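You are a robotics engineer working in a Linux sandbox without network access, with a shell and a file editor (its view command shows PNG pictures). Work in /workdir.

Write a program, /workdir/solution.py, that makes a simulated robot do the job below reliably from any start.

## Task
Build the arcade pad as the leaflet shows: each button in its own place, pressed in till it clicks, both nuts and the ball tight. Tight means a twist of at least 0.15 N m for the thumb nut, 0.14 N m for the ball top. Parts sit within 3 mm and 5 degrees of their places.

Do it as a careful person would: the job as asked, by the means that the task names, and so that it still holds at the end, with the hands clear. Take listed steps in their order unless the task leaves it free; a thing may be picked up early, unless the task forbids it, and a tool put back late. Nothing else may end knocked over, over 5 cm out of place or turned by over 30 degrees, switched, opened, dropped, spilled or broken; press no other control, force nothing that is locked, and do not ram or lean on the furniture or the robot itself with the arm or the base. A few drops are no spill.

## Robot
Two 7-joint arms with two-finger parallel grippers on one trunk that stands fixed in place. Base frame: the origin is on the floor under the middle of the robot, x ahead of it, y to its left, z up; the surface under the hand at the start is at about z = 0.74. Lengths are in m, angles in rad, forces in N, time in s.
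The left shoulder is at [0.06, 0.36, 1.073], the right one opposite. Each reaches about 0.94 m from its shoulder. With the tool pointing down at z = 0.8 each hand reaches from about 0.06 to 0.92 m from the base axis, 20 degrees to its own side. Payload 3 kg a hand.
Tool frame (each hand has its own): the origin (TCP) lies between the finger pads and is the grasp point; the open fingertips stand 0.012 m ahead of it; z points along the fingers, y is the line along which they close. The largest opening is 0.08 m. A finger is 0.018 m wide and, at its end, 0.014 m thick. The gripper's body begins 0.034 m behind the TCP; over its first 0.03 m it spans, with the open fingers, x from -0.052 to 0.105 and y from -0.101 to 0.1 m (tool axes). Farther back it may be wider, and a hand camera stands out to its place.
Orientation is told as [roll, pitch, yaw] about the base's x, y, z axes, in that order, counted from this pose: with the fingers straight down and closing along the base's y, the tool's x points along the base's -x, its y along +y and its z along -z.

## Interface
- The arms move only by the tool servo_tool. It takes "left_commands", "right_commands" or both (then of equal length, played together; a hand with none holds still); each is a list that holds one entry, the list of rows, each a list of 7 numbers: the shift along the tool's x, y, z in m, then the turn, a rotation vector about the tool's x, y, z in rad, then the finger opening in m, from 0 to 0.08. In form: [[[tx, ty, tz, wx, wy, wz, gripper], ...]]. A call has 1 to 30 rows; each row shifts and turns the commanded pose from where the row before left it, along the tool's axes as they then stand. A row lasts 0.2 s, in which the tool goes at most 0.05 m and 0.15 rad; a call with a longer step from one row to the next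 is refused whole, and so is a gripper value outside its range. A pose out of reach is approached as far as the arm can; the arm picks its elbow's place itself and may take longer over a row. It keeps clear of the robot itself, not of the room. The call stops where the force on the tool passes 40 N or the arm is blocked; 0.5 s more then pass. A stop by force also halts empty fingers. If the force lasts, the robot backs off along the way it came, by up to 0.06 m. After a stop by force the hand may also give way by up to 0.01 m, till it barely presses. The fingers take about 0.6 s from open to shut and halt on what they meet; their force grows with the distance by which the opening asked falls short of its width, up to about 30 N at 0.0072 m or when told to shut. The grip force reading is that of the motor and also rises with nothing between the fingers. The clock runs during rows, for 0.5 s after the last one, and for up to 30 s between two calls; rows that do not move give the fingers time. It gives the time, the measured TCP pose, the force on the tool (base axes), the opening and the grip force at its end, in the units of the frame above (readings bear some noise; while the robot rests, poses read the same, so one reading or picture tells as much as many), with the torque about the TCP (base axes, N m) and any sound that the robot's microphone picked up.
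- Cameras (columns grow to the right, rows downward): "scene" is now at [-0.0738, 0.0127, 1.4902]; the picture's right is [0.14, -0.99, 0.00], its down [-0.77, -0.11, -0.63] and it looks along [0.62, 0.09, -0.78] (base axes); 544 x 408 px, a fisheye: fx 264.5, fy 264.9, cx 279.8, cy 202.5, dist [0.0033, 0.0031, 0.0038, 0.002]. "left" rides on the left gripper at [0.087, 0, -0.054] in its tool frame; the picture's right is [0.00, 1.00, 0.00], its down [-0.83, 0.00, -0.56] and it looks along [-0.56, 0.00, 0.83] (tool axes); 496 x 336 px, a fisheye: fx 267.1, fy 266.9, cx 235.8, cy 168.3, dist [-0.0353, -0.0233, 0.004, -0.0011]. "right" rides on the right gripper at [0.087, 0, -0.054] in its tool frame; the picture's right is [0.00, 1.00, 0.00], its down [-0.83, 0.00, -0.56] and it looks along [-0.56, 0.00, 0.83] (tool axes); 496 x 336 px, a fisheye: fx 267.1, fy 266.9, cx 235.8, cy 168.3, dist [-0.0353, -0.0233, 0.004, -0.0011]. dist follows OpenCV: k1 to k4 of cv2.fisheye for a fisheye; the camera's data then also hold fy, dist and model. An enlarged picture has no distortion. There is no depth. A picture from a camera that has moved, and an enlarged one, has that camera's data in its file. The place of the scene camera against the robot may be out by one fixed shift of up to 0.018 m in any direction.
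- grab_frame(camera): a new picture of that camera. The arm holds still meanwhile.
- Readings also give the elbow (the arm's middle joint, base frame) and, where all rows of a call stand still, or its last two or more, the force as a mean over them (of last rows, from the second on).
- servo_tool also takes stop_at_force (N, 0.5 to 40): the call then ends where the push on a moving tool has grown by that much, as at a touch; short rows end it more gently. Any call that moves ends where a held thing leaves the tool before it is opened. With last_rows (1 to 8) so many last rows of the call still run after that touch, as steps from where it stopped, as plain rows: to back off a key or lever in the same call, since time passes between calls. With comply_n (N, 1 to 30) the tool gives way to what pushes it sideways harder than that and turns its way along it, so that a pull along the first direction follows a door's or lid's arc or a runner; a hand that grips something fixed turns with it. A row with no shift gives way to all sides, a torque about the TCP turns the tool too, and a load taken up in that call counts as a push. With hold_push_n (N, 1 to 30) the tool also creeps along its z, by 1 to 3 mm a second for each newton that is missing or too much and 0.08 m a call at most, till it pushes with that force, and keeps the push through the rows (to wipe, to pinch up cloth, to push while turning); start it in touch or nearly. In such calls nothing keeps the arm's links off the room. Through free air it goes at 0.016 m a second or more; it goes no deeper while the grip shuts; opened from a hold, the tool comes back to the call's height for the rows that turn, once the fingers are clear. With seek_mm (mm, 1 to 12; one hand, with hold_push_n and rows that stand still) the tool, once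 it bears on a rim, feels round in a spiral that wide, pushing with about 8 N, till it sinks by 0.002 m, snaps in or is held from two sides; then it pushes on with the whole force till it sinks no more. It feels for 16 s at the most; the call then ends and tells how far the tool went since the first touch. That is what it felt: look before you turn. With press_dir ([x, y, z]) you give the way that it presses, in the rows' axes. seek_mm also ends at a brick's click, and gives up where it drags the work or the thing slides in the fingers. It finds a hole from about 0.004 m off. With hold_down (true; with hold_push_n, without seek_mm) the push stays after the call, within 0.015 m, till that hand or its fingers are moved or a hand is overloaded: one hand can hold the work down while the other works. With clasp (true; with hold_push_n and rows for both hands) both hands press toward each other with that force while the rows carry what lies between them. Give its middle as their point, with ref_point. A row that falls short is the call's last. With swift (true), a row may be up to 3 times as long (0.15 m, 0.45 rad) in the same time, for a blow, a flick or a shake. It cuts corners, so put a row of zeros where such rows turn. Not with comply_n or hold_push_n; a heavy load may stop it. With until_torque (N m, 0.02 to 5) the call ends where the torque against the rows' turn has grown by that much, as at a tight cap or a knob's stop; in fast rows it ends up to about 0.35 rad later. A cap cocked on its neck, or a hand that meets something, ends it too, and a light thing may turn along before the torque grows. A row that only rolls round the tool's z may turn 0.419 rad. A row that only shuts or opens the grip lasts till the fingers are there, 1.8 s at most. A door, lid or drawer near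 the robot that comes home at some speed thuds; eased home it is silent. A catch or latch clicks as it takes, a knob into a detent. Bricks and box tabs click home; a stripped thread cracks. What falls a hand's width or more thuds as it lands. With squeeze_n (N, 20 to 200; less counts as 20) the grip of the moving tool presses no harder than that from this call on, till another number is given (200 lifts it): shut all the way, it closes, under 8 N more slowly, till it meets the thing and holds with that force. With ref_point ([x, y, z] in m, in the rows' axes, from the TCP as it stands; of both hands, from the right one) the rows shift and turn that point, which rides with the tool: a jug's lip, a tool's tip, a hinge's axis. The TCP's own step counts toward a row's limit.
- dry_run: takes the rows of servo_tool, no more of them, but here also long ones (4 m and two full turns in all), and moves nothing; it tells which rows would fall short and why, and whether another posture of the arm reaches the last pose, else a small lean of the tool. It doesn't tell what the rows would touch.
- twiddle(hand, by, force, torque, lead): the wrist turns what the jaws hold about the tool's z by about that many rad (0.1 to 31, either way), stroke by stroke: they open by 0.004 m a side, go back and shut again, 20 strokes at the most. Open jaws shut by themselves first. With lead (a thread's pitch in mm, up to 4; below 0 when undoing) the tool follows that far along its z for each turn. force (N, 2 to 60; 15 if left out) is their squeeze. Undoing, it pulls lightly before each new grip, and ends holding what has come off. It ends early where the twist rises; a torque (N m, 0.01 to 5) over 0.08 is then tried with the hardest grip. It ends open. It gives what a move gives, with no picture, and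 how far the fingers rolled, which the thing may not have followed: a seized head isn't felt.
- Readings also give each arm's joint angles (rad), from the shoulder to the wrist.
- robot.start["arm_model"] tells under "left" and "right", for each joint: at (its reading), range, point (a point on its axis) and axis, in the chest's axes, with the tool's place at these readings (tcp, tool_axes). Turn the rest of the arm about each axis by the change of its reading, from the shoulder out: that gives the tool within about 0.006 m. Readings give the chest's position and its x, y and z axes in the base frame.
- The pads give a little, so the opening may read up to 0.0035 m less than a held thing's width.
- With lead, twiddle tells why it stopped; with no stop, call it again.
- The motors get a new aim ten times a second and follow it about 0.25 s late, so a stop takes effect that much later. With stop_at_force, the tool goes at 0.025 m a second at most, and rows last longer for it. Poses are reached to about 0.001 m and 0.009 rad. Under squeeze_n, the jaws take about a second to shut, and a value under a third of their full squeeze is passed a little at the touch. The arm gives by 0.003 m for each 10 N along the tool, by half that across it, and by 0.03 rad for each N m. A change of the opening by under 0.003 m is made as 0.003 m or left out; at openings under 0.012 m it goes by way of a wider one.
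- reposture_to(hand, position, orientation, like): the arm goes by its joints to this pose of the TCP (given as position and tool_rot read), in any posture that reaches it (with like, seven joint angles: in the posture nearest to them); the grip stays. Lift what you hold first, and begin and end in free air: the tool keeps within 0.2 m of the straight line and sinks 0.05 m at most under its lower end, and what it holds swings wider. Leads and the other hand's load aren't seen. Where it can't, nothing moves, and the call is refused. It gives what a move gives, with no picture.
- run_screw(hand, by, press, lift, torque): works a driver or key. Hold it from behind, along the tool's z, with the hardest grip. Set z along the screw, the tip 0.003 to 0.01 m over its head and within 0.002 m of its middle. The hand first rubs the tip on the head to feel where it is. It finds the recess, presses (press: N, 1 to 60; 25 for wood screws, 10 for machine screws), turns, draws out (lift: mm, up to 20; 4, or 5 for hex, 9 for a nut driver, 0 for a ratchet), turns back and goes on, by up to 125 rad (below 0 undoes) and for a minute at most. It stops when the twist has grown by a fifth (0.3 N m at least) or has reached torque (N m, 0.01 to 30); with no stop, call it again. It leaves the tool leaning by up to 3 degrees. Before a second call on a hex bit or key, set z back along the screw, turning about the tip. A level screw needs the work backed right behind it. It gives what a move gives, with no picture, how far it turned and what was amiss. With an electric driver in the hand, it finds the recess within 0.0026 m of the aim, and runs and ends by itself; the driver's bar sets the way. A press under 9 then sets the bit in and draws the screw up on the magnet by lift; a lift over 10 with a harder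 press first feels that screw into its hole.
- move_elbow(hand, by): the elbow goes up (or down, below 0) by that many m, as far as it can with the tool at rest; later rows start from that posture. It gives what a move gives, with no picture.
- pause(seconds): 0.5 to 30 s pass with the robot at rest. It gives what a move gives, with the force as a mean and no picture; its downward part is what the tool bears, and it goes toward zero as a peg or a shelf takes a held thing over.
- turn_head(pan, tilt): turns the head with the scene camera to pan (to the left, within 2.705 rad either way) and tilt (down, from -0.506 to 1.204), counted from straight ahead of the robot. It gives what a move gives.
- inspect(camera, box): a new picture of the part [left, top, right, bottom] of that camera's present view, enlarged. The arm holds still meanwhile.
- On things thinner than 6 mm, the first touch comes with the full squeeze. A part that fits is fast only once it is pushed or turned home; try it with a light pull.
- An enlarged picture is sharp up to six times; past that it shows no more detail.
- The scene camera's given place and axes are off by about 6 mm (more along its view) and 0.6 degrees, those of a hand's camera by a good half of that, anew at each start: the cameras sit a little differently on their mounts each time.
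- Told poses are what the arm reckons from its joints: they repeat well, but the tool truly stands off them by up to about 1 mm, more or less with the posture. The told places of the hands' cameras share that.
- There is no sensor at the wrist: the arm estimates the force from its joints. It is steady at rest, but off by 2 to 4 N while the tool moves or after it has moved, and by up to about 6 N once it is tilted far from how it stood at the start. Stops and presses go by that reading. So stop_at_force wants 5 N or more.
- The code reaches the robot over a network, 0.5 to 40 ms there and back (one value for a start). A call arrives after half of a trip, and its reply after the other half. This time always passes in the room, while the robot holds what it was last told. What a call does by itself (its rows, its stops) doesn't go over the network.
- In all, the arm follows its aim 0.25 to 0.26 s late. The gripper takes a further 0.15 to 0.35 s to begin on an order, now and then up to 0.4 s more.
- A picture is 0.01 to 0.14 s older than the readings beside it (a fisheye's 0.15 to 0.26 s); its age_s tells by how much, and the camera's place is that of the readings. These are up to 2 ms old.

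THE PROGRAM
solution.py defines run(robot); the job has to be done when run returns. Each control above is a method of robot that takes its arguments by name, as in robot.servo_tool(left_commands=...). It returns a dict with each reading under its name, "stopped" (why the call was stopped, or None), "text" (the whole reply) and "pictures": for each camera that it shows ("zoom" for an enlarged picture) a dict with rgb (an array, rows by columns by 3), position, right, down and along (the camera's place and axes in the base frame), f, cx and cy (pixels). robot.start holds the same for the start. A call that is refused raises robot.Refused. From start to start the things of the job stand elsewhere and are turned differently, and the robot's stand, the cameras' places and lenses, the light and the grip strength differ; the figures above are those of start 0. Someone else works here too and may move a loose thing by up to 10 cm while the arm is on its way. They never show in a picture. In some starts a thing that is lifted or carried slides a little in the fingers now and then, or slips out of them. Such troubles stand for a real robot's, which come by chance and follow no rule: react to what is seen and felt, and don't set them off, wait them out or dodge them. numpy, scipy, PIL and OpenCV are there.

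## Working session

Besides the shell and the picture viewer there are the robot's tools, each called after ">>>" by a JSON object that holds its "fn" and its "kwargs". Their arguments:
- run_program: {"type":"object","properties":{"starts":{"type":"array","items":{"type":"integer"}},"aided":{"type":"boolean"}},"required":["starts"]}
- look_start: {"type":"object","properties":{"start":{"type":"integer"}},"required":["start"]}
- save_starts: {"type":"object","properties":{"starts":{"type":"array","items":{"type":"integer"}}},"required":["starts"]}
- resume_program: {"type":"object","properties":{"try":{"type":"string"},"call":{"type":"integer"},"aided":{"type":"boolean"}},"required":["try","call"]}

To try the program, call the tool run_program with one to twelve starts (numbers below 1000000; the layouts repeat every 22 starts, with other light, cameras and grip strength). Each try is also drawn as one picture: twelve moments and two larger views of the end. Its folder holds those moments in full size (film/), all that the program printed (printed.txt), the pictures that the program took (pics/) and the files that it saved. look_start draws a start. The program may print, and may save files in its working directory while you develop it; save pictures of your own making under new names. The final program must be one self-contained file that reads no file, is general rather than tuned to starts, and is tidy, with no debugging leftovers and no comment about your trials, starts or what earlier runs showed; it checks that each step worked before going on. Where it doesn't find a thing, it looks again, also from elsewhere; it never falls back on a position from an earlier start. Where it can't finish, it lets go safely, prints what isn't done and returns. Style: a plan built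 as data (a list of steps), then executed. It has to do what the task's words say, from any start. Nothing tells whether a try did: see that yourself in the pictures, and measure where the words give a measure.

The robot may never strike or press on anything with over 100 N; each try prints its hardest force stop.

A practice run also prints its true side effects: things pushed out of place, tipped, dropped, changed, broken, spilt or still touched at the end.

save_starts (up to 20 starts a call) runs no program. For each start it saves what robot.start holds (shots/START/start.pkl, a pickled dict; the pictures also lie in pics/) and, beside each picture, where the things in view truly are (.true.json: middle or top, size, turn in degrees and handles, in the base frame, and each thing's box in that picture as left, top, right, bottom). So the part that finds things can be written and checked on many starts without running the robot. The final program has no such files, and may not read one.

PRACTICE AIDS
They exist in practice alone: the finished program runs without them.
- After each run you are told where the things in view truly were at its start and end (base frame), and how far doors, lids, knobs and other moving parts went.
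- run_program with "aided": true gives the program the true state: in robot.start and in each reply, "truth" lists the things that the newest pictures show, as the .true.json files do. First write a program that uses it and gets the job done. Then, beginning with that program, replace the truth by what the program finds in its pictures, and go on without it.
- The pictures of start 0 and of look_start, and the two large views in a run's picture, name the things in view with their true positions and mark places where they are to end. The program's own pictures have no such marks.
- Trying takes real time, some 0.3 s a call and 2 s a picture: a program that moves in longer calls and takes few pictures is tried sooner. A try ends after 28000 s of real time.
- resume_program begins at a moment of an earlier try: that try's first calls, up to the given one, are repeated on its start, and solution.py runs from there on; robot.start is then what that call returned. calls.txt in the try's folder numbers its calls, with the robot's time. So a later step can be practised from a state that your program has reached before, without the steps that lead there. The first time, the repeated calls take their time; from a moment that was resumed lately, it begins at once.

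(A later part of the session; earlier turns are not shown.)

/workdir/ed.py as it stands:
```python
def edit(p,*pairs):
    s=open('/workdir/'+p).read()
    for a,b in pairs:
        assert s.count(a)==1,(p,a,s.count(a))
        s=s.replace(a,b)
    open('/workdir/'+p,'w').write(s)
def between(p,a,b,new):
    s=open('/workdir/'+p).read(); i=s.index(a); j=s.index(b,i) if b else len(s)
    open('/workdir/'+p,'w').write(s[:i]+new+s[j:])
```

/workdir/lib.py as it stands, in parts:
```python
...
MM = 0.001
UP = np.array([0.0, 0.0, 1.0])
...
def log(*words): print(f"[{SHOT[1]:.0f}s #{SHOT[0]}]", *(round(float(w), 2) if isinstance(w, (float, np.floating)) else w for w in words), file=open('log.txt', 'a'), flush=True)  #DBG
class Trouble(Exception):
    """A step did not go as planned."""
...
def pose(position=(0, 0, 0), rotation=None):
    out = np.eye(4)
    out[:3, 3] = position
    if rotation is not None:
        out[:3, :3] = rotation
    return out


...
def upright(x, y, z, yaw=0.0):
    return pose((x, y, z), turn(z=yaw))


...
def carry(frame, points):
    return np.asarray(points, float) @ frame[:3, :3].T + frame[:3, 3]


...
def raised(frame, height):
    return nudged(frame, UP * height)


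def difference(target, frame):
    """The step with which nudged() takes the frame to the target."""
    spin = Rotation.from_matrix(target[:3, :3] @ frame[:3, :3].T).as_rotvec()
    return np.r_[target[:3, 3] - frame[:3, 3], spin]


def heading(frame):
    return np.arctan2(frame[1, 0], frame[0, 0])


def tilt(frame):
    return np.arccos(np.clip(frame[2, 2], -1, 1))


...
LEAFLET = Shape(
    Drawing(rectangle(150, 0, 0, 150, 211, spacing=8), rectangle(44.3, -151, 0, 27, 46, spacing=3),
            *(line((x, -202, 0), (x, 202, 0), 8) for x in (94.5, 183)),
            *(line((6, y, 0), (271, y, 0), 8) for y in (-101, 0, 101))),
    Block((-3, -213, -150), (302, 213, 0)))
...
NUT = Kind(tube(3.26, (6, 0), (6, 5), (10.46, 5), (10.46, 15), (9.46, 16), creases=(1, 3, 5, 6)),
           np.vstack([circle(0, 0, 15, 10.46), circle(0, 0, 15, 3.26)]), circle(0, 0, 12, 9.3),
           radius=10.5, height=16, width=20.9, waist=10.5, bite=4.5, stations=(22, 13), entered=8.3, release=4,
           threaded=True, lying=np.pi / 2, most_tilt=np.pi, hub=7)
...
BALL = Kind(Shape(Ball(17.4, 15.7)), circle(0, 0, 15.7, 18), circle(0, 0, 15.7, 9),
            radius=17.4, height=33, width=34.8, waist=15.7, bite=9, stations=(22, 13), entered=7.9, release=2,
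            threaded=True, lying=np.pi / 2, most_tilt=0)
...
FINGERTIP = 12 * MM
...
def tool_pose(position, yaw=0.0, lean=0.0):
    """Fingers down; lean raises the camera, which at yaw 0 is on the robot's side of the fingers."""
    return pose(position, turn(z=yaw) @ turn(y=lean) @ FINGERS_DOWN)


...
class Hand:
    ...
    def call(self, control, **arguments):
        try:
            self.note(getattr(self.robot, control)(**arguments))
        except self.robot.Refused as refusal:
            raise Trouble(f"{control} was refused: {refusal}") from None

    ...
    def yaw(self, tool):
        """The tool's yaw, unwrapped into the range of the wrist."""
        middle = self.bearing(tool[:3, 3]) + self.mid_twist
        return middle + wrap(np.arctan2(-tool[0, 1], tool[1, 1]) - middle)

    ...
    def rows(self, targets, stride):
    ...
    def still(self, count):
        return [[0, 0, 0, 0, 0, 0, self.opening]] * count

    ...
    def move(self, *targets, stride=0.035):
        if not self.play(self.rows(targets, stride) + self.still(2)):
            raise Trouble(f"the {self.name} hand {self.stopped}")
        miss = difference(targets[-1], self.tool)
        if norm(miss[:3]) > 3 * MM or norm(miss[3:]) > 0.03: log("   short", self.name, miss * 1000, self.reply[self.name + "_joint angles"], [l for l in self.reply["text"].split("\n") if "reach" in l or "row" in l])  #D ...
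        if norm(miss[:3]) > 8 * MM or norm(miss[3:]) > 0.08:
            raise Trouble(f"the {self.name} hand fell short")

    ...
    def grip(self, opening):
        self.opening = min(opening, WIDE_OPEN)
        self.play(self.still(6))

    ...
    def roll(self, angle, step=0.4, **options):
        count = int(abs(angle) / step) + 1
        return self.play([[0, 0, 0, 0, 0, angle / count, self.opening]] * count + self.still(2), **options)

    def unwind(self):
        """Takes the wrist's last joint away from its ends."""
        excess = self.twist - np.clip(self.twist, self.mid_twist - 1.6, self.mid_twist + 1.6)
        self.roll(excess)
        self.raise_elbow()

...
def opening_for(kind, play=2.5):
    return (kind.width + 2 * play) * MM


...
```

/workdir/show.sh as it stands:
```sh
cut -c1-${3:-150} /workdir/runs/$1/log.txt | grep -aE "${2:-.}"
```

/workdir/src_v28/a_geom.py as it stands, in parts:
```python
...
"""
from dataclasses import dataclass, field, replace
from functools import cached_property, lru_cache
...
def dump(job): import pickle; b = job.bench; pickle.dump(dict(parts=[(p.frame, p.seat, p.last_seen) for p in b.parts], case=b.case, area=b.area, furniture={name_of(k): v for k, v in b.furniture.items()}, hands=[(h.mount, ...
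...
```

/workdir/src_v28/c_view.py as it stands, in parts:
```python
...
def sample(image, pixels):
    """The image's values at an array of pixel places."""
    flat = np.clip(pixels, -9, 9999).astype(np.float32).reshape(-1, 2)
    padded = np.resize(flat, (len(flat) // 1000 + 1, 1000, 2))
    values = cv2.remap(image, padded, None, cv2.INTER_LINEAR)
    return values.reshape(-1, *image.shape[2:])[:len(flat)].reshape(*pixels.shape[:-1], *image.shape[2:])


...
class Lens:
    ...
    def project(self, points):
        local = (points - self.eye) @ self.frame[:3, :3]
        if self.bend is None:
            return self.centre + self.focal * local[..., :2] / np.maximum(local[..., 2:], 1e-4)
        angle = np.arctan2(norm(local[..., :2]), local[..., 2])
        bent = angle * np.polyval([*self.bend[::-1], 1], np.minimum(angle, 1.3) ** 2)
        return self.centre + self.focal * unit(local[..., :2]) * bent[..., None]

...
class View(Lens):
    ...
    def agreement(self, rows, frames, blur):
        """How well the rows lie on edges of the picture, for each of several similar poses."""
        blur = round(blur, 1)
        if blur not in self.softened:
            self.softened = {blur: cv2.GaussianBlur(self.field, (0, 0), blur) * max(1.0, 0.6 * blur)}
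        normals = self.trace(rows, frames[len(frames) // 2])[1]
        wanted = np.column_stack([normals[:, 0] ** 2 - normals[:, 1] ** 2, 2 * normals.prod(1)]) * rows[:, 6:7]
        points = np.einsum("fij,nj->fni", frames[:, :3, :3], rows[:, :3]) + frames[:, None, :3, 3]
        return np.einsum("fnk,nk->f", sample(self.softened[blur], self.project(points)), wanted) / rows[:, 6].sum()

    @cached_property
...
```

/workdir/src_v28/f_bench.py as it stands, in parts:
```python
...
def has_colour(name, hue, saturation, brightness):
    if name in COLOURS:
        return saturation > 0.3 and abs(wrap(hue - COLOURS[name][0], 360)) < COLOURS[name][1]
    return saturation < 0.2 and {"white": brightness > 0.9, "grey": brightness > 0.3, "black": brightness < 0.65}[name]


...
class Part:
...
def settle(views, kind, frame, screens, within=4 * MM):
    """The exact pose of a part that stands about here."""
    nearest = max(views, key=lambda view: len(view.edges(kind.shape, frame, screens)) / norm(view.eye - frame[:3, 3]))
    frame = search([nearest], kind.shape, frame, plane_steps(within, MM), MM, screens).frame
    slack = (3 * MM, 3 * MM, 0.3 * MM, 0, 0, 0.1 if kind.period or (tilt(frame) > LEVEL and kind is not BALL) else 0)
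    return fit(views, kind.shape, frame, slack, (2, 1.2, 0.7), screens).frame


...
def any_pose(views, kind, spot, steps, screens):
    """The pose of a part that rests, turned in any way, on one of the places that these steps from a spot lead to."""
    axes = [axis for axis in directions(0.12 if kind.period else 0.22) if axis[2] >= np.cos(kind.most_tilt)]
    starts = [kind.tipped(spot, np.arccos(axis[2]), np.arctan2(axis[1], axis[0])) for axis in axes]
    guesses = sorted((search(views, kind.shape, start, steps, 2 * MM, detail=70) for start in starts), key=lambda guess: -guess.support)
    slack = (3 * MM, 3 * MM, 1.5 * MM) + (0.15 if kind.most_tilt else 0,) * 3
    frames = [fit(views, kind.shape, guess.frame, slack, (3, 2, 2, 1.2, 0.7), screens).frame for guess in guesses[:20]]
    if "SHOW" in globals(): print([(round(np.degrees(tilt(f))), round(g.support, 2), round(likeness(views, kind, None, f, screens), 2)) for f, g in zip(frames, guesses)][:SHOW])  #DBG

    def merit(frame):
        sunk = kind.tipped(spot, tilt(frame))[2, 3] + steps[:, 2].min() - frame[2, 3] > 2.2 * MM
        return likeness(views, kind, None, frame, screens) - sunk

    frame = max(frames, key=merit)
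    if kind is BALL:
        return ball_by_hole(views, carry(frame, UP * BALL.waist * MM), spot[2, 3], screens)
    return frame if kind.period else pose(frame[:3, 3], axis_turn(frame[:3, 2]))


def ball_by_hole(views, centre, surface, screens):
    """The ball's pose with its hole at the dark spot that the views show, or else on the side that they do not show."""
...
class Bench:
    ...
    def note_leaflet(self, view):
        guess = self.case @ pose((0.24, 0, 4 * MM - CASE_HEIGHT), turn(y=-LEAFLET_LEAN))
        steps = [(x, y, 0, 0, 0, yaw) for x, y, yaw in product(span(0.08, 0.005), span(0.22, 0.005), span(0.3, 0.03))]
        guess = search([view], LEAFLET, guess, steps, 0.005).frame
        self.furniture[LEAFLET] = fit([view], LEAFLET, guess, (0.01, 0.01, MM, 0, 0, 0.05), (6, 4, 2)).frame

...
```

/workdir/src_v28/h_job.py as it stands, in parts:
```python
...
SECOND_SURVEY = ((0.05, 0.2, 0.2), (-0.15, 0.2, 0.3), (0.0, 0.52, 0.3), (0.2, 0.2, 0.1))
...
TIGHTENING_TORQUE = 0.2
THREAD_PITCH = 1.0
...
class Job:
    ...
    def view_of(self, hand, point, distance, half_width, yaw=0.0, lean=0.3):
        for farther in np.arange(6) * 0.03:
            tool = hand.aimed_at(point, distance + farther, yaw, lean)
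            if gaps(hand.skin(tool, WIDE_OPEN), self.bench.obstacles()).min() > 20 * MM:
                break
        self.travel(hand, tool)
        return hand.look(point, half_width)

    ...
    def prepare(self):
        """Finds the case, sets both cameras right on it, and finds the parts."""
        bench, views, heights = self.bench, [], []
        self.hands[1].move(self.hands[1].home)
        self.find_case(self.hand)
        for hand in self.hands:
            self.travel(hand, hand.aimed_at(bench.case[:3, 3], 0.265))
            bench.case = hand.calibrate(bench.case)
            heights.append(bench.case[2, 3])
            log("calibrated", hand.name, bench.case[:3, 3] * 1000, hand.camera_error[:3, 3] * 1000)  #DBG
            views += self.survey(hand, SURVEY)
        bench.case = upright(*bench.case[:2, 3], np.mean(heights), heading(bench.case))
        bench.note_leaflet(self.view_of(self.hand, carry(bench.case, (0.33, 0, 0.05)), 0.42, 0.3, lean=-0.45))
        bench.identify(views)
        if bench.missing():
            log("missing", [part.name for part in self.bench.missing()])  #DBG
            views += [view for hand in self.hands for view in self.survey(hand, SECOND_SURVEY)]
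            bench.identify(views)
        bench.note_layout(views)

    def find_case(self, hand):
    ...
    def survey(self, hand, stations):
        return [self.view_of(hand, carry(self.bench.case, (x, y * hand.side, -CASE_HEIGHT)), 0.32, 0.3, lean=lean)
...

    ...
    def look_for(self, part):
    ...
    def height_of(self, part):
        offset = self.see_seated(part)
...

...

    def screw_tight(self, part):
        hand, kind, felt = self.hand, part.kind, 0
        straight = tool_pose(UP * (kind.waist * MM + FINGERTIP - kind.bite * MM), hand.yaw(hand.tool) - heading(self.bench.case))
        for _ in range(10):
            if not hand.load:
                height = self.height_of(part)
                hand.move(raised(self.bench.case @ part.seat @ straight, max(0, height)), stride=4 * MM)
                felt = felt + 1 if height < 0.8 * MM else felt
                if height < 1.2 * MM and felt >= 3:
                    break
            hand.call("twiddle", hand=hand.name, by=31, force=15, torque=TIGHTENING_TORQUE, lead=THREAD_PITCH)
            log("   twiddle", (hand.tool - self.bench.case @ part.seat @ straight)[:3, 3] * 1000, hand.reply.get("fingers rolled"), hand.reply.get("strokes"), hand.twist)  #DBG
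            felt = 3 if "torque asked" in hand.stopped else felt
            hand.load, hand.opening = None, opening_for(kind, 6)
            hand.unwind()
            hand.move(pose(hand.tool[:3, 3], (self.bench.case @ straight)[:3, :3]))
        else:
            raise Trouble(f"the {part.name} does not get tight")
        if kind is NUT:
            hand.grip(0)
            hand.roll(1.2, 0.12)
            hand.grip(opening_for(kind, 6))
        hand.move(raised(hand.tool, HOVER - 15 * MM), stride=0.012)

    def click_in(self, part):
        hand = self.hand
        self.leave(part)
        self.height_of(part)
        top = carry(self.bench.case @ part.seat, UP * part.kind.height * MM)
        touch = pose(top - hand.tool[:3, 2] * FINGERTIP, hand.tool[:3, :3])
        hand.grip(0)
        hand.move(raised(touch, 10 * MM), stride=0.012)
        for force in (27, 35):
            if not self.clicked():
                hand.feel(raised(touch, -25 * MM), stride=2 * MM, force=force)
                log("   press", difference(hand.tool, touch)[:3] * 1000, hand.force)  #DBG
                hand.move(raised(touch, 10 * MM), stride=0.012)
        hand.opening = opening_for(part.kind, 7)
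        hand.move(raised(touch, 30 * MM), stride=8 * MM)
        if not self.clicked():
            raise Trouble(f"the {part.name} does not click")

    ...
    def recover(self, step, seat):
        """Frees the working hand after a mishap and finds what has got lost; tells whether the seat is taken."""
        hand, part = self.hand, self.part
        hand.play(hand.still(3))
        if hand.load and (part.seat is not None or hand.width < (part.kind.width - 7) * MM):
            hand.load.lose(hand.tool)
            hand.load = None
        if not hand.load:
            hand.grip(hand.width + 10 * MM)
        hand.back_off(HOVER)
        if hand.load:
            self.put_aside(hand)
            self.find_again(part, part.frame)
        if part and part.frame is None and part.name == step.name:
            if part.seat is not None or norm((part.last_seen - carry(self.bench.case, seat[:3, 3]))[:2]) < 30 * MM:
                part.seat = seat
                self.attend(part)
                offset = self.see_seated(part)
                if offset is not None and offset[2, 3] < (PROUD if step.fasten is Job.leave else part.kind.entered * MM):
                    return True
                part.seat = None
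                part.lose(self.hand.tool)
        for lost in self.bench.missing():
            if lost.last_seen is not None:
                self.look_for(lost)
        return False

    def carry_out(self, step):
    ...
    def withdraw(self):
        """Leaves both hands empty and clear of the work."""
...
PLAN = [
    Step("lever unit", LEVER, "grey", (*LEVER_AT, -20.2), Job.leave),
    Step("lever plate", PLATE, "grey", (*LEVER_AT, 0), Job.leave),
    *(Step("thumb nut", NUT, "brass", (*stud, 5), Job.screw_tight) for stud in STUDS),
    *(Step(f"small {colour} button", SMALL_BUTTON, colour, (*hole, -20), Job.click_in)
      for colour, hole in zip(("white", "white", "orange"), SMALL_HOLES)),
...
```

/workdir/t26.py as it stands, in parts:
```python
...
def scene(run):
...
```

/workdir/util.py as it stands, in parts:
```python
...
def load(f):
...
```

View /workdir/m.png

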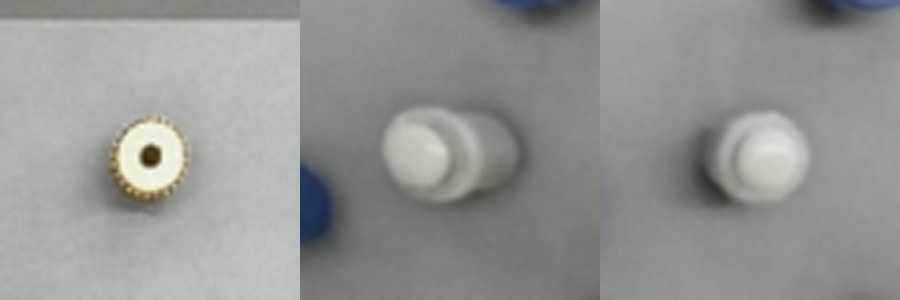

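```bash
cd /workdir && cat > t28.py <<'EOF'
from t26 import *
B,V=scene('028_start31'); v,_=view_of('028_start31',20); t=time.time(); old=B.furniture[LEAFLET]; B.note_leaflet(v); print(time.time()-t,resource.getrusage(0).ru_maxrss/1000,difference(old,B.furniture[LEAFLET]).round(4))
EOF
python3 t28.py; python3 - <<'EOF'
from ed import *
edit('src/c_view.py',
 ("""        points = np.einsum("fij,nj->fni", frames[:, :3, :3], rows[:, :3]) + frames[:, None, :3, 3]
        return np.einsum("fnk,nk->f", sample(self.softened[blur], self.project(points)), wanted) / rows[:, 6].sum()
""","""        scores = []
        for batch in np.array_split(frames, len(frames) // 300 + 1):
            points = rows[:, :3] @ batch[:, :3, :3].transpose(0, 2, 1) + batch[:, None, :3, 3]
            scores.append(np.einsum("fnk,nk->f", sample(self.softened[blur], self.project(points)), wanted))
        return np.concatenate(scores) / rows[:, 6].sum()
"""))
edit('src/f_bench.py',
 ("return saturation > 0.3 and","return saturation > 0.24 and"),
 ("""        return ball_by_hole(views, carry(frame, UP * BALL.waist * MM), spot[2, 3], screens)
""","""        return ball_by_hole(views, carry(frame, UP * BALL.waist * MM), spot[2, 3], screens)
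    standing = settle(views, kind, upright(*frame[:2, 3], spot[2, 3], heading(frame)), screens)
    if tilt(frame) < 0.25 and merit(standing) > merit(frame) - 0.05:
        return standing
"""))
edit('src/h_job.py',
 ("""            views += [view for hand in self.hands for view in self.survey(hand, SECOND_SURVEY)]
""","""            views += [view for hand in self.hands for view in self.survey(hand, SECOND_SURVEY)]
            for part in bench.parts:
                part.frame = None
"""))
between('src/h_job.py','    def screw_tight','    def click_in','''    def screw_tight(self, part):
        hand, kind, tries_at_bottom = self.hand, part.kind, 0
        straight = tool_pose(UP * (kind.waist * MM + FINGERTIP - kind.bite * MM), hand.yaw(hand.tool) - heading(self.bench.case))

        def tool_at(height):
            return raised(self.bench.case @ part.seat @ straight, height)

        for _ in range(10):
            if not hand.load:
                height = self.height_of(part)
                tries_at_bottom += height < 0.8 * MM
                if height < 1.2 * MM and tries_at_bottom >= 3:
                    break
                hand.move(tool_at(25 * MM), tool_at(max(0, height)), stride=6 * MM)
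            hand.call("twiddle", hand=hand.name, by=31, force=15, torque=TIGHTENING_TORQUE, lead=THREAD_PITCH)
            log("   twiddle", difference(hand.tool, tool_at(0))[:3] * 1000, hand.reply.get("fingers rolled"), hand.reply.get("strokes"), hand.twist)  #DBG
            tries_at_bottom = 3 if "torque asked" in hand.stopped else tries_at_bottom
            hand.load, hand.opening = None, opening_for(kind, 6)
            hand.unwind()
            hand.move(pose(hand.tool[:3, 3], tool_at(0)[:3, :3]), tool_at(35 * MM), stride=8 * MM)
        else:
            raise Trouble(f"the {part.name} does not get tight")
        if kind is NUT:
            hand.move(tool_at(25 * MM), tool_at(0), stride=6 * MM)
            hand.grip(0)
            hand.roll(1.2, 0.12)
            hand.grip(opening_for(kind, 6))
            hand.move(raised(hand.tool, 35 * MM), stride=8 * MM)

''')
EOF
sh build.sh; python3 t28.py; python3 t26.py | tail -6; python3 t9.py
```

```text
2.7296864986419678 1354.872 [ 0. -0. -0.  0. -0. -0.]
0.55234694480896 168.184 [ 0. -0. -0.  0. -0. -0.]
18.212936639785767 260.236
thumb nut [0.69  0.561]
thumb nut [0.472 0.514]
small white button [ 0.719 -0.119]
small white button [ 0.554 -0.146]
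small orange button [ 0.616 -0.103]
0 20 missing [] err 1.7 low []
1 20 missing [] err 1.5 low []
2 19 missing [] err 1.3 low [('small white', 0.59)]
3 18 missing [] err 1.6 low []
4 19 missing [] err 2.2 low []
5 18 missing [] err 3.0 low [('shaft sleev', 0.62)]
6 18 missing [] err 1.7 low []
7 19 missing [] err 1.9 low []
8 19 missing [] err 2.5 low []
9 19 missing [] err 1.8 low []
10 20 missing [] err 2.0 low []
```

```bash
cd /workdir && python3 - <<'EOF'
from ed import *
edit('src/a_geom.py',("from dataclasses import","from contextlib import suppress\nfrom dataclasses import"))
edit('src/h_job.py',("""            if lost.last_seen is not None:
                self.look_for(lost)
""","""            if lost.last_seen is not None:
                with suppress(Trouble):
                    self.look_for(lost)
"""))
EOF
cat > e13.py <<'EOF'
# practice: open the fingers myself at a random moment of a carry, then let the recovery work
import random
def go(job,steps):
    for step in steps:
        log('=====',step.name); DROP['n']=None; DROP['armed']=True
        try: job.carry_out(step)
        except Trouble as e:
            log('FAILED',e); job.withdraw()
    job.withdraw(); dump(job)
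DROP={}
def run(robot):
    random.seed(int(abs(robot.start['left_position'][0])*1e5)+SEED)
    old=Hand.play
    def play(self,rows,**o):
        if self.load and DROP.get('armed') and not o:
            if DROP['n'] is None: DROP['n']=random.randint(2,6) if random.random()<.6 else random.randint(9,24)
            if DROP['n']<len(rows):
                DROP['armed']=False; old(self,rows[:DROP['n']])
                log('DROP',self.load.name,self.tool[:3,3]*1000)
                old(self,[[0,0,0,0,0,0,self.width+.008]]*3); old(self,self.still(6))
                self.stopped='let go for practice'; return False
            DROP['n']-=len(rows)
        return old(self,rows,**o)
    Hand.play=play
    job=Job(robot,PLAN); job.prepare()
    go(job,PLAN[:3]+[PLAN[6],PLAN[9]]+PLAN[15:])
SEED=0
EOF
sh mk.sh e13.py
```

```text
(no output)
```

>>> {"fn": "run_program", "kwargs": {"starts": [0,2,3,5,7,10]}}

```text
start 0: the program ran to its end; ended at 1498 s after 595 calls; force stops 0; side effects: none; picture: runs/029_start0/film.png
truly, at the start (base frame, m): lever unit middle [0.514, 0.237, 0.774], turned 23.0 degrees; lever plate middle [0.755, 0.295, 0.756], turned -103.0 degrees; shaft sleeve middle [0.868, 0.389, 0.759], turned 29.0 degrees; dust washer middle [0.725, 0.401, 0.761], turned -90.0 degrees; thumb nut middle [0.699, 0.471, 0.748], turned -132.0 degrees; thumb nut middle [0.598, 0.359, 0.748], turned -83.0 degrees; ball top middle [0.628, 0.546, 0.756], turned 116.0 degrees; large red pushbutton middle [0.871, -0.225, 0.755], turned 130.0 degrees; large red pushbutton middle [0.658, -0.353, 0.755], turned -135.0 degrees; large yellow pushbutton middle [0.521, -0.068, 0.755], turned -70.0 degrees; large yellow pushbutton middle [0.583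, -0.28, 0.755], turned 149.0 degrees; large green pushbutton middle [0.487, -0.386, 0.755], turned 113.0 degrees; large green pushbutton middle [0.671, -0.191, 0.755], turned -60.0 degrees; large blue pushbutton middle [0.826, 0.037, 0.755], turned 29.0 degrees; large blue pushbutton middle [0.492, 0.079, 0.755], turned 17.0 degrees; small white pushbutton middle [0.605, -0.148, 0.755], turned 54.0 degrees
truly, at the end (base frame, m): lever unit middle [0.665, 0.165, 0.806], turned 0.0 degrees; lever plate middle [0.665, 0.165, 0.794], turned -90.0 degrees; shaft sleeve middle [0.665, 0.166, 0.811], turned 14.0 degrees; dust washer middle [0.665, 0.165, 0.798], turned -24.0 degrees; thumb nut middle [0.712, 0.165, 0.805], turned 146.0 degrees; thumb nut middle [0.609, 0.356, 0.751], turned -110.0 degrees; ball top middle [0.665, 0.165, 0.848], turned 94.0 degrees; large red pushbutton middle [0.871, -0.225, 0.755], turned 130.0 degrees; large red pushbutton middle [0.658, -0.353, 0.755], turned -135.0 degrees; large yellow pushbutton middle [0.643, 0.025, 0.787], turned -56.0 degrees; large yellow pushbutton middle [0.52, -0.218, 0.756], turned 60.0 degrees; large green pushbutton middle [0.487, -0.386, 0.755], turned 113.0 degrees; large green pushbutton middle [0.671, -0.191, 0.755], turned -60.0 degrees; large blue pushbutton middle [0.826, 0.037, 0.755], turned 29.0 degrees; large blue pushbutton middle [0.492, 0.079, 0.755], turned 17.0 degrees; small white pushbutton middle [0.605, -0.148, 0.755], turned 54.0 degrees

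start 2: the program ran to its end; ended at 5995 s after 2673 calls; force stops 0; side effects: none; picture: runs/029_start2/film.png
truly, at the start (base frame, m): lever unit middle [0.555, 0.154, 0.774], turned 18.0 degrees; lever plate middle [0.774, 0.254, 0.756], turned -112.0 degrees; shaft sleeve middle [0.549, 0.298, 0.759], turned 1.0 degrees; dust washer middle [0.725, 0.361, 0.761], turned -91.0 degrees; thumb nut middle [0.84, 0.456, 0.748], turned 46.0 degrees; thumb nut middle [0.577, 0.499, 0.748], turned -47.0 degrees; ball top middle [0.628, 0.439, 0.756], turned 40.0 degrees; large red pushbutton middle [0.527, 0.033, 0.755], turned -67.0 degrees; large red pushbutton middle [0.81, -0.337, 0.755], turned -172.0 degrees; large yellow pushbutton middle [0.663, -0.266, 0.755], turned 104.0 degrees; large yellow pushbutton middle [0.75, -0.221, 0.755], turned -76.0 degrees; large green pushbutton middle [0.639, -0.415, 0.755], turned -33.0 degrees; large green pushbutton middle [0.928, -0.174, 0.755], turned -154.0 degrees; large blue pushbutton middle [0.85, -0.151, 0.755], turned 15.0 degrees; large blue pushbutton middle [0.562, -0.067, 0.755], turned 93.0 degrees; small white pushbutton middle [0.55, -0.158, 0.755], turned 174.0 degrees
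truly, at the end (base frame, m): lever unit middle [0.715, 0.116, 0.806], turned 0.0 degrees; lever plate middle [0.714, 0.116, 0.794], turned -90.0 degrees; shaft sleeve middle [0.715, 0.116, 0.811], turned -7.0 degrees; dust washer middle [0.725, 0.362, 0.761], turned -91.0 degrees; thumb nut middle [0.84, 0.456, 0.748], turned 46.0 degrees; thumb nut middle [0.762, 0.115, 0.805], turned -77.0 degrees; ball top middle [0.715, 0.116, 0.848], turned 55.0 degrees; large red pushbutton middle [0.527, 0.033, 0.755], turned -67.0 degrees; large red pushbutton middle [0.81, -0.337, 0.755], turned -172.0 degrees; large yellow pushbutton middle [0.693, -0.025, 0.787], turned -154.0 degrees; large yellow pushbutton middle [0.75, -0.221, 0.755], turned -76.0 degrees; large green pushbutton middle [0.639, -0.415, 0.755], turned -33.0 degrees; large green pushbutton middle [0.928, -0.174, 0.755], turned -154.0 degrees; large blue pushbutton middle [0.85, -0.151, 0.755], turned 15.0 degrees; large blue pushbutton middle [0.562, -0.067, 0.755], turned 93.0 degrees; small white pushbutton middle [0.55, -0.158, 0.755], turned 174.0 degrees

start 3: the program ran to its end; ended at 7195 s after 3165 calls; force stops 0; side effects: none; picture: runs/029_start3/film.png
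truly, at the start (base frame, m): lever unit middle [0.551, 0.148, 0.774], turned 179.0 degrees; lever plate middle [0.679, 0.336, 0.756], turned -80.0 degrees; shaft sleeve middle [0.839, 0.278, 0.759], turned -14.0 degrees; dust washer middle [0.813, 0.48, 0.761], turned -69.0 degrees; thumb nut middle [0.567, 0.423, 0.748], turned -113.0 degrees; thumb nut middle [0.601, 0.535, 0.748], turned -142.0 degrees; ball top middle [0.642, 0.426, 0.756], turned 91.0 degrees; large red pushbutton middle [0.785, -0.346, 0.755], turned -40.0 degrees; large red pushbutton middle [0.706, -0.213, 0.755], turned 80.0 degrees; large yellow pushbutton middle [0.935, -0.258, 0.755], turned -180.0 degrees; large yellow pushbutton middle [0.806, -0.189, 0.755], turned -26.0 degrees; large green pushbutton middle [0.648, -0.194, 0.755], turned -119.0 degrees; large green pushbutton middle [0.547, -0.206, 0.755], turned 102.0 degrees; large blue pushbutton middle [0.621, -0.283, 0.755], turned 83.0 degrees; large blue pushbutton middle [0.554, 0.064, 0.755], turned 55.0 degrees; small white pushbutton middle [0.519, -0.044, 0.755], turned 98.0 degrees
truly, at the end (base frame, m): lever unit middle [0.713, 0.215, 0.806], turned -179.0 degrees; lever plate middle [0.714, 0.214, 0.794], turned -89.0 degrees; shaft sleeve middle [0.713, 0.215, 0.811], turned -74.0 degrees; dust washer middle [0.814, 0.479, 0.761], turned -68.0 degrees; thumb nut middle [0.76, 0.215, 0.805], turned -151.0 degrees; thumb nut middle [0.663, 0.526, 0.751], turned 166.0 degrees; ball top middle [0.713, 0.215, 0.848], turned 76.0 degrees; large red pushbutton middle [0.785, -0.346, 0.755], turned -40.0 degrees; large red pushbutton middle [0.706, -0.213, 0.755], turned 80.0 degrees; large yellow pushbutton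 middle [0.692, 0.074, 0.787], turned 33.0 degrees; large yellow pushbutton middle [0.827, -0.159, 0.756], turned 19.0 degrees; large green pushbutton middle [0.652, -0.201, 0.755], turned -121.0 degrees; large green pushbutton middle [0.547, -0.206, 0.755], turned 102.0 degrees; large blue pushbutton middle [0.621, -0.283, 0.755], turned 83.0 degrees; large blue pushbutton middle [0.554, 0.064, 0.755], turned 55.0 degrees; small white pushbutton middle [0.519, -0.044, 0.755], turned 98.0 degrees

start 5: the program crashed; ended at 1092 s after 458 calls; force stops 0; side effects: ap sleeve on the floor; picture: runs/029_start5/film.png
truly, at the start (base frame, m): lever unit middle [0.542, 0.285, 0.774], turned -20.0 degrees; lever plate middle [0.711, 0.257, 0.756], turned -68.0 degrees; shaft sleeve middle [0.56, 0.383, 0.759], turned 138.0 degrees; dust washer middle [0.686, 0.368, 0.761], turned -90.0 degrees; thumb nut middle [0.502, 0.386, 0.748], turned 176.0 degrees; thumb nut middle [0.766, 0.475, 0.748], turned -126.0 degrees; ball top middle [0.891, 0.328, 0.756], turned 151.0 degrees; large red pushbutton middle [0.842, -0.013, 0.755], turned -22.0 degrees; large red pushbutton middle [0.733, -0.313, 0.755], turned -102.0 degrees; large yellow pushbutton middle [0.512, -0.069, 0.755], turned -113.0 degrees; large yellow pushbutton middle [0.71, -0.223, 0.755], turned -36.0 degrees; large green pushbutton middle [0.844, -0.341, 0.755], turned 141.0 degrees; large green pushbutton middle [0.484, 0.047, 0.755], turned -50.0 degrees; large blue pushbutton middle [0.565, -0.341, 0.755], turned 171.0 degrees; large blue pushbutton middle [0.53, -0.194, 0.755], turned -53.0 degrees; small white pushbutton middle [0.65, -0.363, 0.755], turned 85.0 degrees
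truly, at the end (base frame, m): 
While withdrawing: the left hand fell short
Traceback (most recent call last):
  File "solution.py", line 1897, in run
    go(job,PLAN[:3]+[PLAN[6],PLAN[9]]+PLAN[15:])
    ~~^^^^^^^^^^^^^^^^^^^^^^^^^^^^^^^^^^^^^^^^^^
  File "solution.py", line 1877, in go
    try: job.carry_out(step)
         ~~~~~~~~~~~~~^^^^^^
  File "solution.py", line 1799, in carry_out
    if not attempt or not self.recover(step, seat):
                          ~~~~~~~~~~~~^^^^^^^^^^^^
  File "solution.py", line 1768, in recover
    if hand.load and (part.seat is not None or hand.width < (part.kind.width - 7) * MM):
                      ^^^^^^^^^
AttributeError: 'NoneType' object has no attribute 'seat'

start 7: the program ran to its end; ended at 6525 s after 2994 calls; force stops 0; side effects: none; picture: runs/029_start7/film.png
truly, at the start (base frame, m): lever unit middle [0.534, 0.37, 0.774], turned -41.0 degrees; lever plate middle [0.617, 0.212, 0.756], turned -86.0 degrees; shaft sleeve middle [0.497, 0.039, 0.759], turned 99.0 degrees; dust washer middle [0.733, 0.354, 0.761], turned -100.0 degrees; thumb nut middle [0.671, 0.482, 0.748], turned -108.0 degrees; thumb nut middle [0.602, 0.357, 0.748], turned 150.0 degrees; ball top middle [0.72, 0.175, 0.756], turned -70.0 degrees; large red pushbutton middle [0.816, -0.287, 0.755], turned -39.0 degrees; large red pushbutton middle [0.522, -0.288, 0.755], turned -94.0 degrees; large yellow pushbutton middle [0.894, -0.187, 0.755], turned 19.0 degrees; large yellow pushbutton middle [0.66, -0.286, 0.755], turned 51.0 degrees; large green pushbutton middle [0.758, -0.254, 0.755], turned 88.0 degrees; large green pushbutton middle [0.748, -0.413, 0.755], turned -159.0 degrees; large blue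 pushbutton middle [0.584, -0.286, 0.755], turned -175.0 degrees; large blue pushbutton middle [0.671, -0.382, 0.755], turned -116.0 degrees; small white pushbutton middle [0.513, -0.222, 0.755], turned 123.0 degrees
truly, at the end (base frame, m): lever unit middle [0.665, 0.066, 0.806], turned -88.0 degrees; lever plate middle [0.665, 0.066, 0.794], turned -90.0 degrees; shaft sleeve middle [0.559, 0.098, 0.747], turned 7.0 degrees; dust washer middle [0.665, 0.067, 0.798], turned -125.0 degrees; thumb nut middle [0.712, 0.066, 0.805], turned -142.0 degrees; thumb nut middle [0.613, 0.347, 0.751], turned -135.0 degrees; ball top middle [0.665, 0.066, 0.848], turned -9.0 degrees; large red pushbutton middle [0.816, -0.287, 0.755], turned -39.0 degrees; large red pushbutton middle [0.522, -0.288, 0.755], turned -94.0 degrees; large yellow pushbutton middle [0.643, -0.074, 0.787], turned 29.0 degrees; large yellow pushbutton middle [0.66, -0.297, 0.756], turned 9.0 degrees; large green pushbutton middle [0.758, -0.254, 0.755], turned 88.0 degrees; large green pushbutton middle [0.748, -0.413, 0.755], turned -159.0 degrees; large blue pushbutton middle [0.584, -0.286, 0.755], turned -175.0 degrees; large blue pushbutton middle [0.671, -0.382, 0.755], turned -116.0 degrees; small white pushbutton middle [0.513, -0.222, 0.755], turned 123.0 degrees

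start 10: the program crashed; ended at 7100 s after 2801 calls; force stops 0; side effects: ap orange0 on the floor; picture: runs/029_start10/film.png
truly, at the start (base frame, m): lever unit middle [0.525, 0.417, 0.774], turned -60.0 degrees; lever plate middle [0.675, 0.381, 0.756], turned -93.0 degrees; shaft sleeve middle [0.823, 0.348, 0.759], turned 169.0 degrees; dust washer middle [0.692, 0.493, 0.761], turned -104.0 degrees; thumb nut middle [0.604, 0.636, 0.748], turned 97.0 degrees; thumb nut middle [0.553, 0.601, 0.748], turned 155.0 degrees; ball top middle [0.489, 0.673, 0.756], turned -55.0 degrees; large red pushbutton middle [0.529, -0.146, 0.755], turned 175.0 degrees; large red pushbutton middle [0.514, 0.28, 0.755], turned 82.0 degrees; large yellow pushbutton middle [0.745, -0.193, 0.755], turned 4.0 degrees; large yellow pushbutton middle [0.81, 0.14, 0.755], turned -98.0 degrees; large green pushbutton middle [0.737, -0.091, 0.755], turned -53.0 degrees; large green pushbutton middle [0.633, -0.095, 0.755], turned 75.0 degrees; large blue pushbutton middle [0.566, -0.297, 0.755], turned 36.0 degrees; large blue pushbutton middle [0.518, 0.08, 0.755], turned 24.0 degrees; small white pushbutton middle [0.804, -0.278, 0.755], turned -21.0 degrees
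truly, at the end (base frame, m): lever unit middle [0.665, 0.265, 0.806], turned -90.0 degrees; lever plate middle [0.669, 0.356, 0.754], turned -90.0 degrees; shaft sleeve middle [0.823, 0.348, 0.759], turned 169.0 degrees; dust washer middle [0.692, 0.493, 0.761], turned -104.0 degrees; thumb nut middle [0.712, 0.265, 0.805], turned 141.0 degrees; thumb nut middle [0.553, 0.601, 0.748], turned 155.0 degrees; ball top middle [0.489, 0.673, 0.756], turned -55.0 degrees; large red pushbutton middle [0.529, -0.146, 0.755], turned 175.0 degrees; large red pushbutton middle [0.514, 0.28, 0.755], turned 82.0 degrees; large yellow pushbutton middle [0.745, -0.193, 0.755], turned 4.0 degrees; large yellow pushbutton middle [0.81, 0.14, 0.755], turned -98.0 degrees; large green pushbutton middle [0.737, -0.091, 0.755], turned -53.0 degrees; large green pushbutton middle [0.633, -0.095, 0.755], turned 75.0 degrees; large blue pushbutton middle [0.566, -0.297, 0.755], turned 36.0 degrees; large blue pushbutton middle [0.518, 0.08, 0.755], turned 24.0 degrees; small white pushbutton middle [0.804, -0.278, 0.755], turned -21.0 degrees
While withdrawing: the right hand fell short
Traceback (most recent call last):
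  File "solution.py", line 1897, in run
    go(job,PLAN[:3]+[PLAN[6],PLAN[9]]+PLAN[15:])
    ~~^^^^^^^^^^^^^^^^^^^^^^^^^^^^^^^^^^^^^^^^^^
  File "solution.py", line 1877, in go
    try: job.carry_out(step)
         ~~~~~~~~~~~~~^^^^^^
  File "solution.py", line 1799, in carry_out
    if not attempt or not self.recover(step, seat):
                          ~~~~~~~~~~~~^^^^^^^^^^^^
  File "solution.py", line 1768, in recover
    if hand.load and (part.seat is not None or hand.width < (part.kind.width - 7) * MM):
                      ^^^^^^^^^
AttributeError: 'NoneType' object has no attribute 'seat'
```

```bash
cd /workdir; cat > t29.py <<'EOF'
import re,sys
for run in sys.argv[1:]:
    print('##',run); out=[]
    for l in open(f'runs/{run}/log.txt'):
        n=re.match(r'\[(\d+)s #(\d+)\]',l); 
        if not n: continue
        t=l[n.end():].strip(); x=None
        if t.startswith('====='): x=f'\n[{n[1]} #{n[2]}] {t[6:]}:'
        elif t.startswith('DROP'): x='DROP@'+str(round(float(t.split()[-1].strip(']') or t.split()[-2])))
        elif t.startswith('TROUBLE'): x=f'#{n[2]}<'+re.sub(r'the |left |right |hand |lever |small |large ','',t[8:])[:28]+'>' if 'practice' not in t else None
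        elif t.startswith('FAILED'): x='FAILED'
        elif t.startswith('examined'):
            v=re.findall(r'-?[\d.]+',t[t.rindex(']'):]); x=f'ex{float(v[0]):.0f}/{v[2]}' if float(v[2])>.45 else '.'
        elif t.startswith('gone'): x='gone:'+t.split()[2]
        elif t.startswith('slid '): x='slide'
        elif ' effort ' in t: x='e'+t.split('effort ')[1].split()[0]+('r' if 'relay' in t else '')
        if x: out.append(x)
    s=' '.join(out); s=re.sub(r'(\. ){3,}',lambda m:f'.x{len(m[0])//2} ',s); print('\n'.join(l[:330] for l in s.split('\n')))
EOF
python3 t29.py 029_start0 029_start2 029_start3 029_start5 029_start7 029_start10
```

```text
## 029_start0

[106 #20] lever unit: e0.11 DROP@877 ex0/0.9 e0.11 
[226 #33] lever plate: e3.43 DROP@808 
[260 #40] thumb nut: e1.12 DROP@818 ex89/0.75 e1.23 
[516 #57] small orange button: e0.69 DROP@840 ex0/0.9 e0.52 
[645 #74] large yellow button: e0.48 DROP@786 ex83/0.83 e0.63 
[759 #91] shaft sleeve: e2.38 DROP@830 ex0/0.98 e2.36 
[865 #104] dust washer: e2.87 DROP@874 ex0/0.89 e6.83 
[969 #117] ball top: e0.75 DROP@878 ex155/0.9 e9.26r ex156/0.96 e9.1r ex151/0.96 e8.87r ex98/0.95 e5.14r ex0/0.96 e0.64
## 029_start2

[98 #20] lever unit: e0.12 DROP@865 
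[151 #25] lever plate: e2.99 DROP@882 
[183 #30] thumb nut: e1.25 DROP@846 
[497 #45] small orange button: e0.62 DROP@816 ex83/0.82 e1.95r ex0/0.91 e0.62 
[708 #65] large yellow button: e0.49 DROP@843 ex33/0.84 e1.59 
[838 #82] shaft sleeve: e1.2 DROP@829 ex0/0.98 e1.21 
[950 #95] dust washer: e2.92 DROP@827 . #222<dust washer is not to be see> #348<dust washer is not to be see> #474<dust washer is not to be see> #600<dust washer is not to be see> #726<dust washer is not to be see> FAILED 
[5308 #726] ball top: e0.72 DROP@787 ex0/0.89 e0.7
## 029_start3

[97 #20] lever unit: e0.1 DROP@823 ex0/0.87 e0.1 
[212 #33] lever plate: slide ex0/0.92 e4.19 DROP@805 ex0/0.94 e4.33 
[356 #49] thumb nut: e1.21 DROP@846 gone:top ex90/0.84 e1.35 
[677 #68] small orange button: e1.88 #69<orange button is not between> ex0/0.9 ex0/0.91 e6.54r DROP@841 ex82/0.81 e1.98r ex0/0.95 e1.37 
[995 #99] large yellow button: e0.8 DROP@790 ex83/0.85 e4.89r e0.48 
[1170 #118] shaft sleeve: e1.76 DROP@818 . . ex90/0.95 slide ex90/0.92 slide . . ex90/0.94 slide ex54/0.46 .x14 #213<shaft sleeve is not to be se> . . ex90/0.94 e15.58r ex90/0.96 e5.67r ex0/0.96 e1.2 
[2242 #241] dust washer: e3.01 DROP@850 . #368<dust washer is not to be see> . . #494<dust washer is not to be see> . #611<dust washer is not to be see> #734<dust washer is not to be see> #857<dust washer is not to be see> FAILED 
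[6489 #857] ball top: e0.68 DROP@807 ex0/0.92 e0.68
## 029_start5

[98 #20] lever unit: e0.13 DROP@835 ex0/0.9 e0.13 
[215 #33] lever plate: e3.04 DROP@808 
[248 #40] thumb nut: e1.2 DROP@846 ex89/0.82 e1.2 #47<stopped in row 5 (hand): hel> ex180/0.79 e9.47r ex0/0.85 e1.44 
[661 #68] small orange button: e2.9r DROP@802 ex0/0.89 e3.08r e0.51 
[807 #85] large yellow button: e0.54 DROP@826 ex84/0.82 e0.56 
[914 #100] shaft sleeve: e1.23 DROP@829 . ex90/0.96 e9.63r #110<fell short> #110<fell short> #110<fell short> #110<fell short> #110<fell short> FAILED 
[1081 #110] dust washer: e2.82 DROP@869
## 029_start7

[98 #20] lever unit: e0.12 DROP@837 ex0/0.91 e0.12 
[217 #33] lever plate: e2.76 DROP@783 ex0/0.97 e3.1 
[315 #46] thumb nut: e1.19 DROP@808 ex143/0.54 . . ex90/0.81 e1.21 
[698 #78] small orange button: e0.69 #79<orange button has been moved> ex0/0.86 e0.48 DROP@842 gone:sleeve ex83/0.82 e1.71r ex0/0.88 e0.48 
[954 #104] large yellow button: e0.56 DROP@792 ex84/0.8 .x3 e3.39r e0.51 
[1475 #175] shaft sleeve: .x4 #229<shaft sleeve is not to be se> .x10 #349<shaft sleeve is not to be se> .x8 #460<shaft sleeve is not to be se> .x6 #577<shaft sleeve is not to be se> .x8 #685<shaft sleeve is not to be se> .x8 #793<shaft sleeve is not to be se> FAILED 
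[5840 #793] dust washer: e2.84 DROP@873 
[5878 #798] ball top: e0.86 DROP@778 . ex0/0.53 . ex10/0.46 .x3 ex5/0.53 . ex0/0.46 ex0/0.89 e0.87
## 029_start10

[95 #20] lever unit: e0.11 DROP@865 
[147 #25] lever plate: slide ex0/0.97 e5.3 DROP@885 .x29 #155<plate is not to be seen> .x30 #281<plate is not to be seen> .x30 #407<plate is not to be seen> .x30 #533<plate is not to be seen> .x30 #659<plate is not to be seen> FAILED 
[5414 #659] thumb nut: e0.94 DROP@848 .x14 ex4/0.79 e0.9 
[6189 #739] small orange button: e0.58 DROP@817 .x15 ex83/0.75 slide ex131/0.75 slide . ex84/0.75 e10.07r #825<fell short> #825<fell short> #825<fell short> #825<fell short> #825<fell short> FAILED 
[7087 #825] large yellow button: e0.59 DROP@828
```

```bash
cd /workdir && sh show.sh 029_start5 '#1(09|10)\]' 210 | head -12; sh show.sh 029_start10 '#82[45]\]' 210 | head -9; python3 -c "
import pickle;s=pickle.load(open('shots/5/start.pkl','rb'));print(s['arm_model']['left']['range'],s['arm_model']['right']['range'])"
```

```text
[997s #109]    examined shaft sleeve [557.67 396.32 739.19] [554.97 430.02 744.63] 89.99 -85.48 0.96
[997s #109] shaft sleeve left effort 9.63 lean 1.3 from [0.55 0.43] relay
[1016s #109]    elbow [0.24 0.23 1.31] [0.25 0.33 1.34] -0.02
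[1018s #110]    pick [-0.39  0.34  0.25 -0.   -0.   -0.23] 0.95
[1027s #110]    grip 12.6 [-0.3  -0.72  0.49  1.73 -3.73 -1.46]
[1040s #110]    short left [   1.09   -5.81   -0.97   -0.16  -45.97 -182.99] [0.087, 0.415, 0.148, 2.386, -2.855, 0.73, -0.173] ['left hand out of reach, approached as far as the arm can: row 17 (row 17: joint 
[1040s #110] TROUBLE the left hand fell short
[1046s #110]    short left [ -39.1     4.04  -51.77  -12.69  -36.97 -130.02] [-1.075, 0.764, 1.154, 2.522, -2.859, 0.85, -0.869] ['left hand out of reach, approached as far as the arm can: row 4 (row 4: joint 5
[1046s #110] TROUBLE the left hand fell short
[1051s #110]    elbow [0.2  0.52 1.32] [0.18 0.38 1.37] 0.04
[1053s #110]    short left [ -41.58    3.61  -79.77   -5.84  -30.01 -100.1 ] [-1.25, 0.799, 1.295, 2.592, -2.855, 0.815, -0.962] ['left hand out of reach, approached as far as the arm can: row 4 (row 4: joint 5
[1053s #110] TROUBLE the left hand fell short
[7011s #824]    examined small orange button [590.88 -54.46 739.6 ] [582.61 -55.35 751.12] 83.5 0.01 0.75
[7011s #824] small orange button right effort 10.07 lean 1.3 from [ 0.58 -0.06] relay
[7028s #824]    elbow [ 0.32 -0.31  1.26] [ 0.31 -0.29  1.27] -0.06
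[7030s #825]    pick [-0.25 -0.11 -0.14  0.    0.   -0.35] 0.81
[7038s #825]    grip 26.0 [-0.65  0.17  0.03 -4.95 -3.36 -2.6 ]
[7045s #825]    short right [   2.58  -14.33   -2.07   28.28 -106.69   27.13] [-0.88, 1.018, 1.038, 2.241, -2.85, 0.723, -1.093] ['right hand out of reach, approached as far as the arm can: row 13 (row 13: join
[7045s #825] TROUBLE the right hand fell short
[7050s #825]    elbow [ 0.28 -0.53  1.25] [ 0.27 -0.41  1.32] -0.1
[7051s #825]    short right [ -4.49  -2.46 -38.27  18.58 -65.79  27.1 ] [-0.995, 1.035, 1.145, 2.295, -2.847, 0.724, -1.171] ['right hand out of reach, approached as far as the arm can: row 3 (row 3: joint 5 at
[[-2.86234, 2.86234], [-1.72788, 1.72788], [-2.86234, 2.86234], [0.10472, 3.03687], [-2.86234, 2.86234], [-0.57596, 3.12414], [-3.64774, 2.07694]] [[-2.86234, 2.86234], [-1.72788, 1.72788], [-2.86234, 2.86234], [0.10472, 3.03687], [-2.86234, 2.86234], [-0.57596, 3.12414], [-3.64774, 2.07694]]
```

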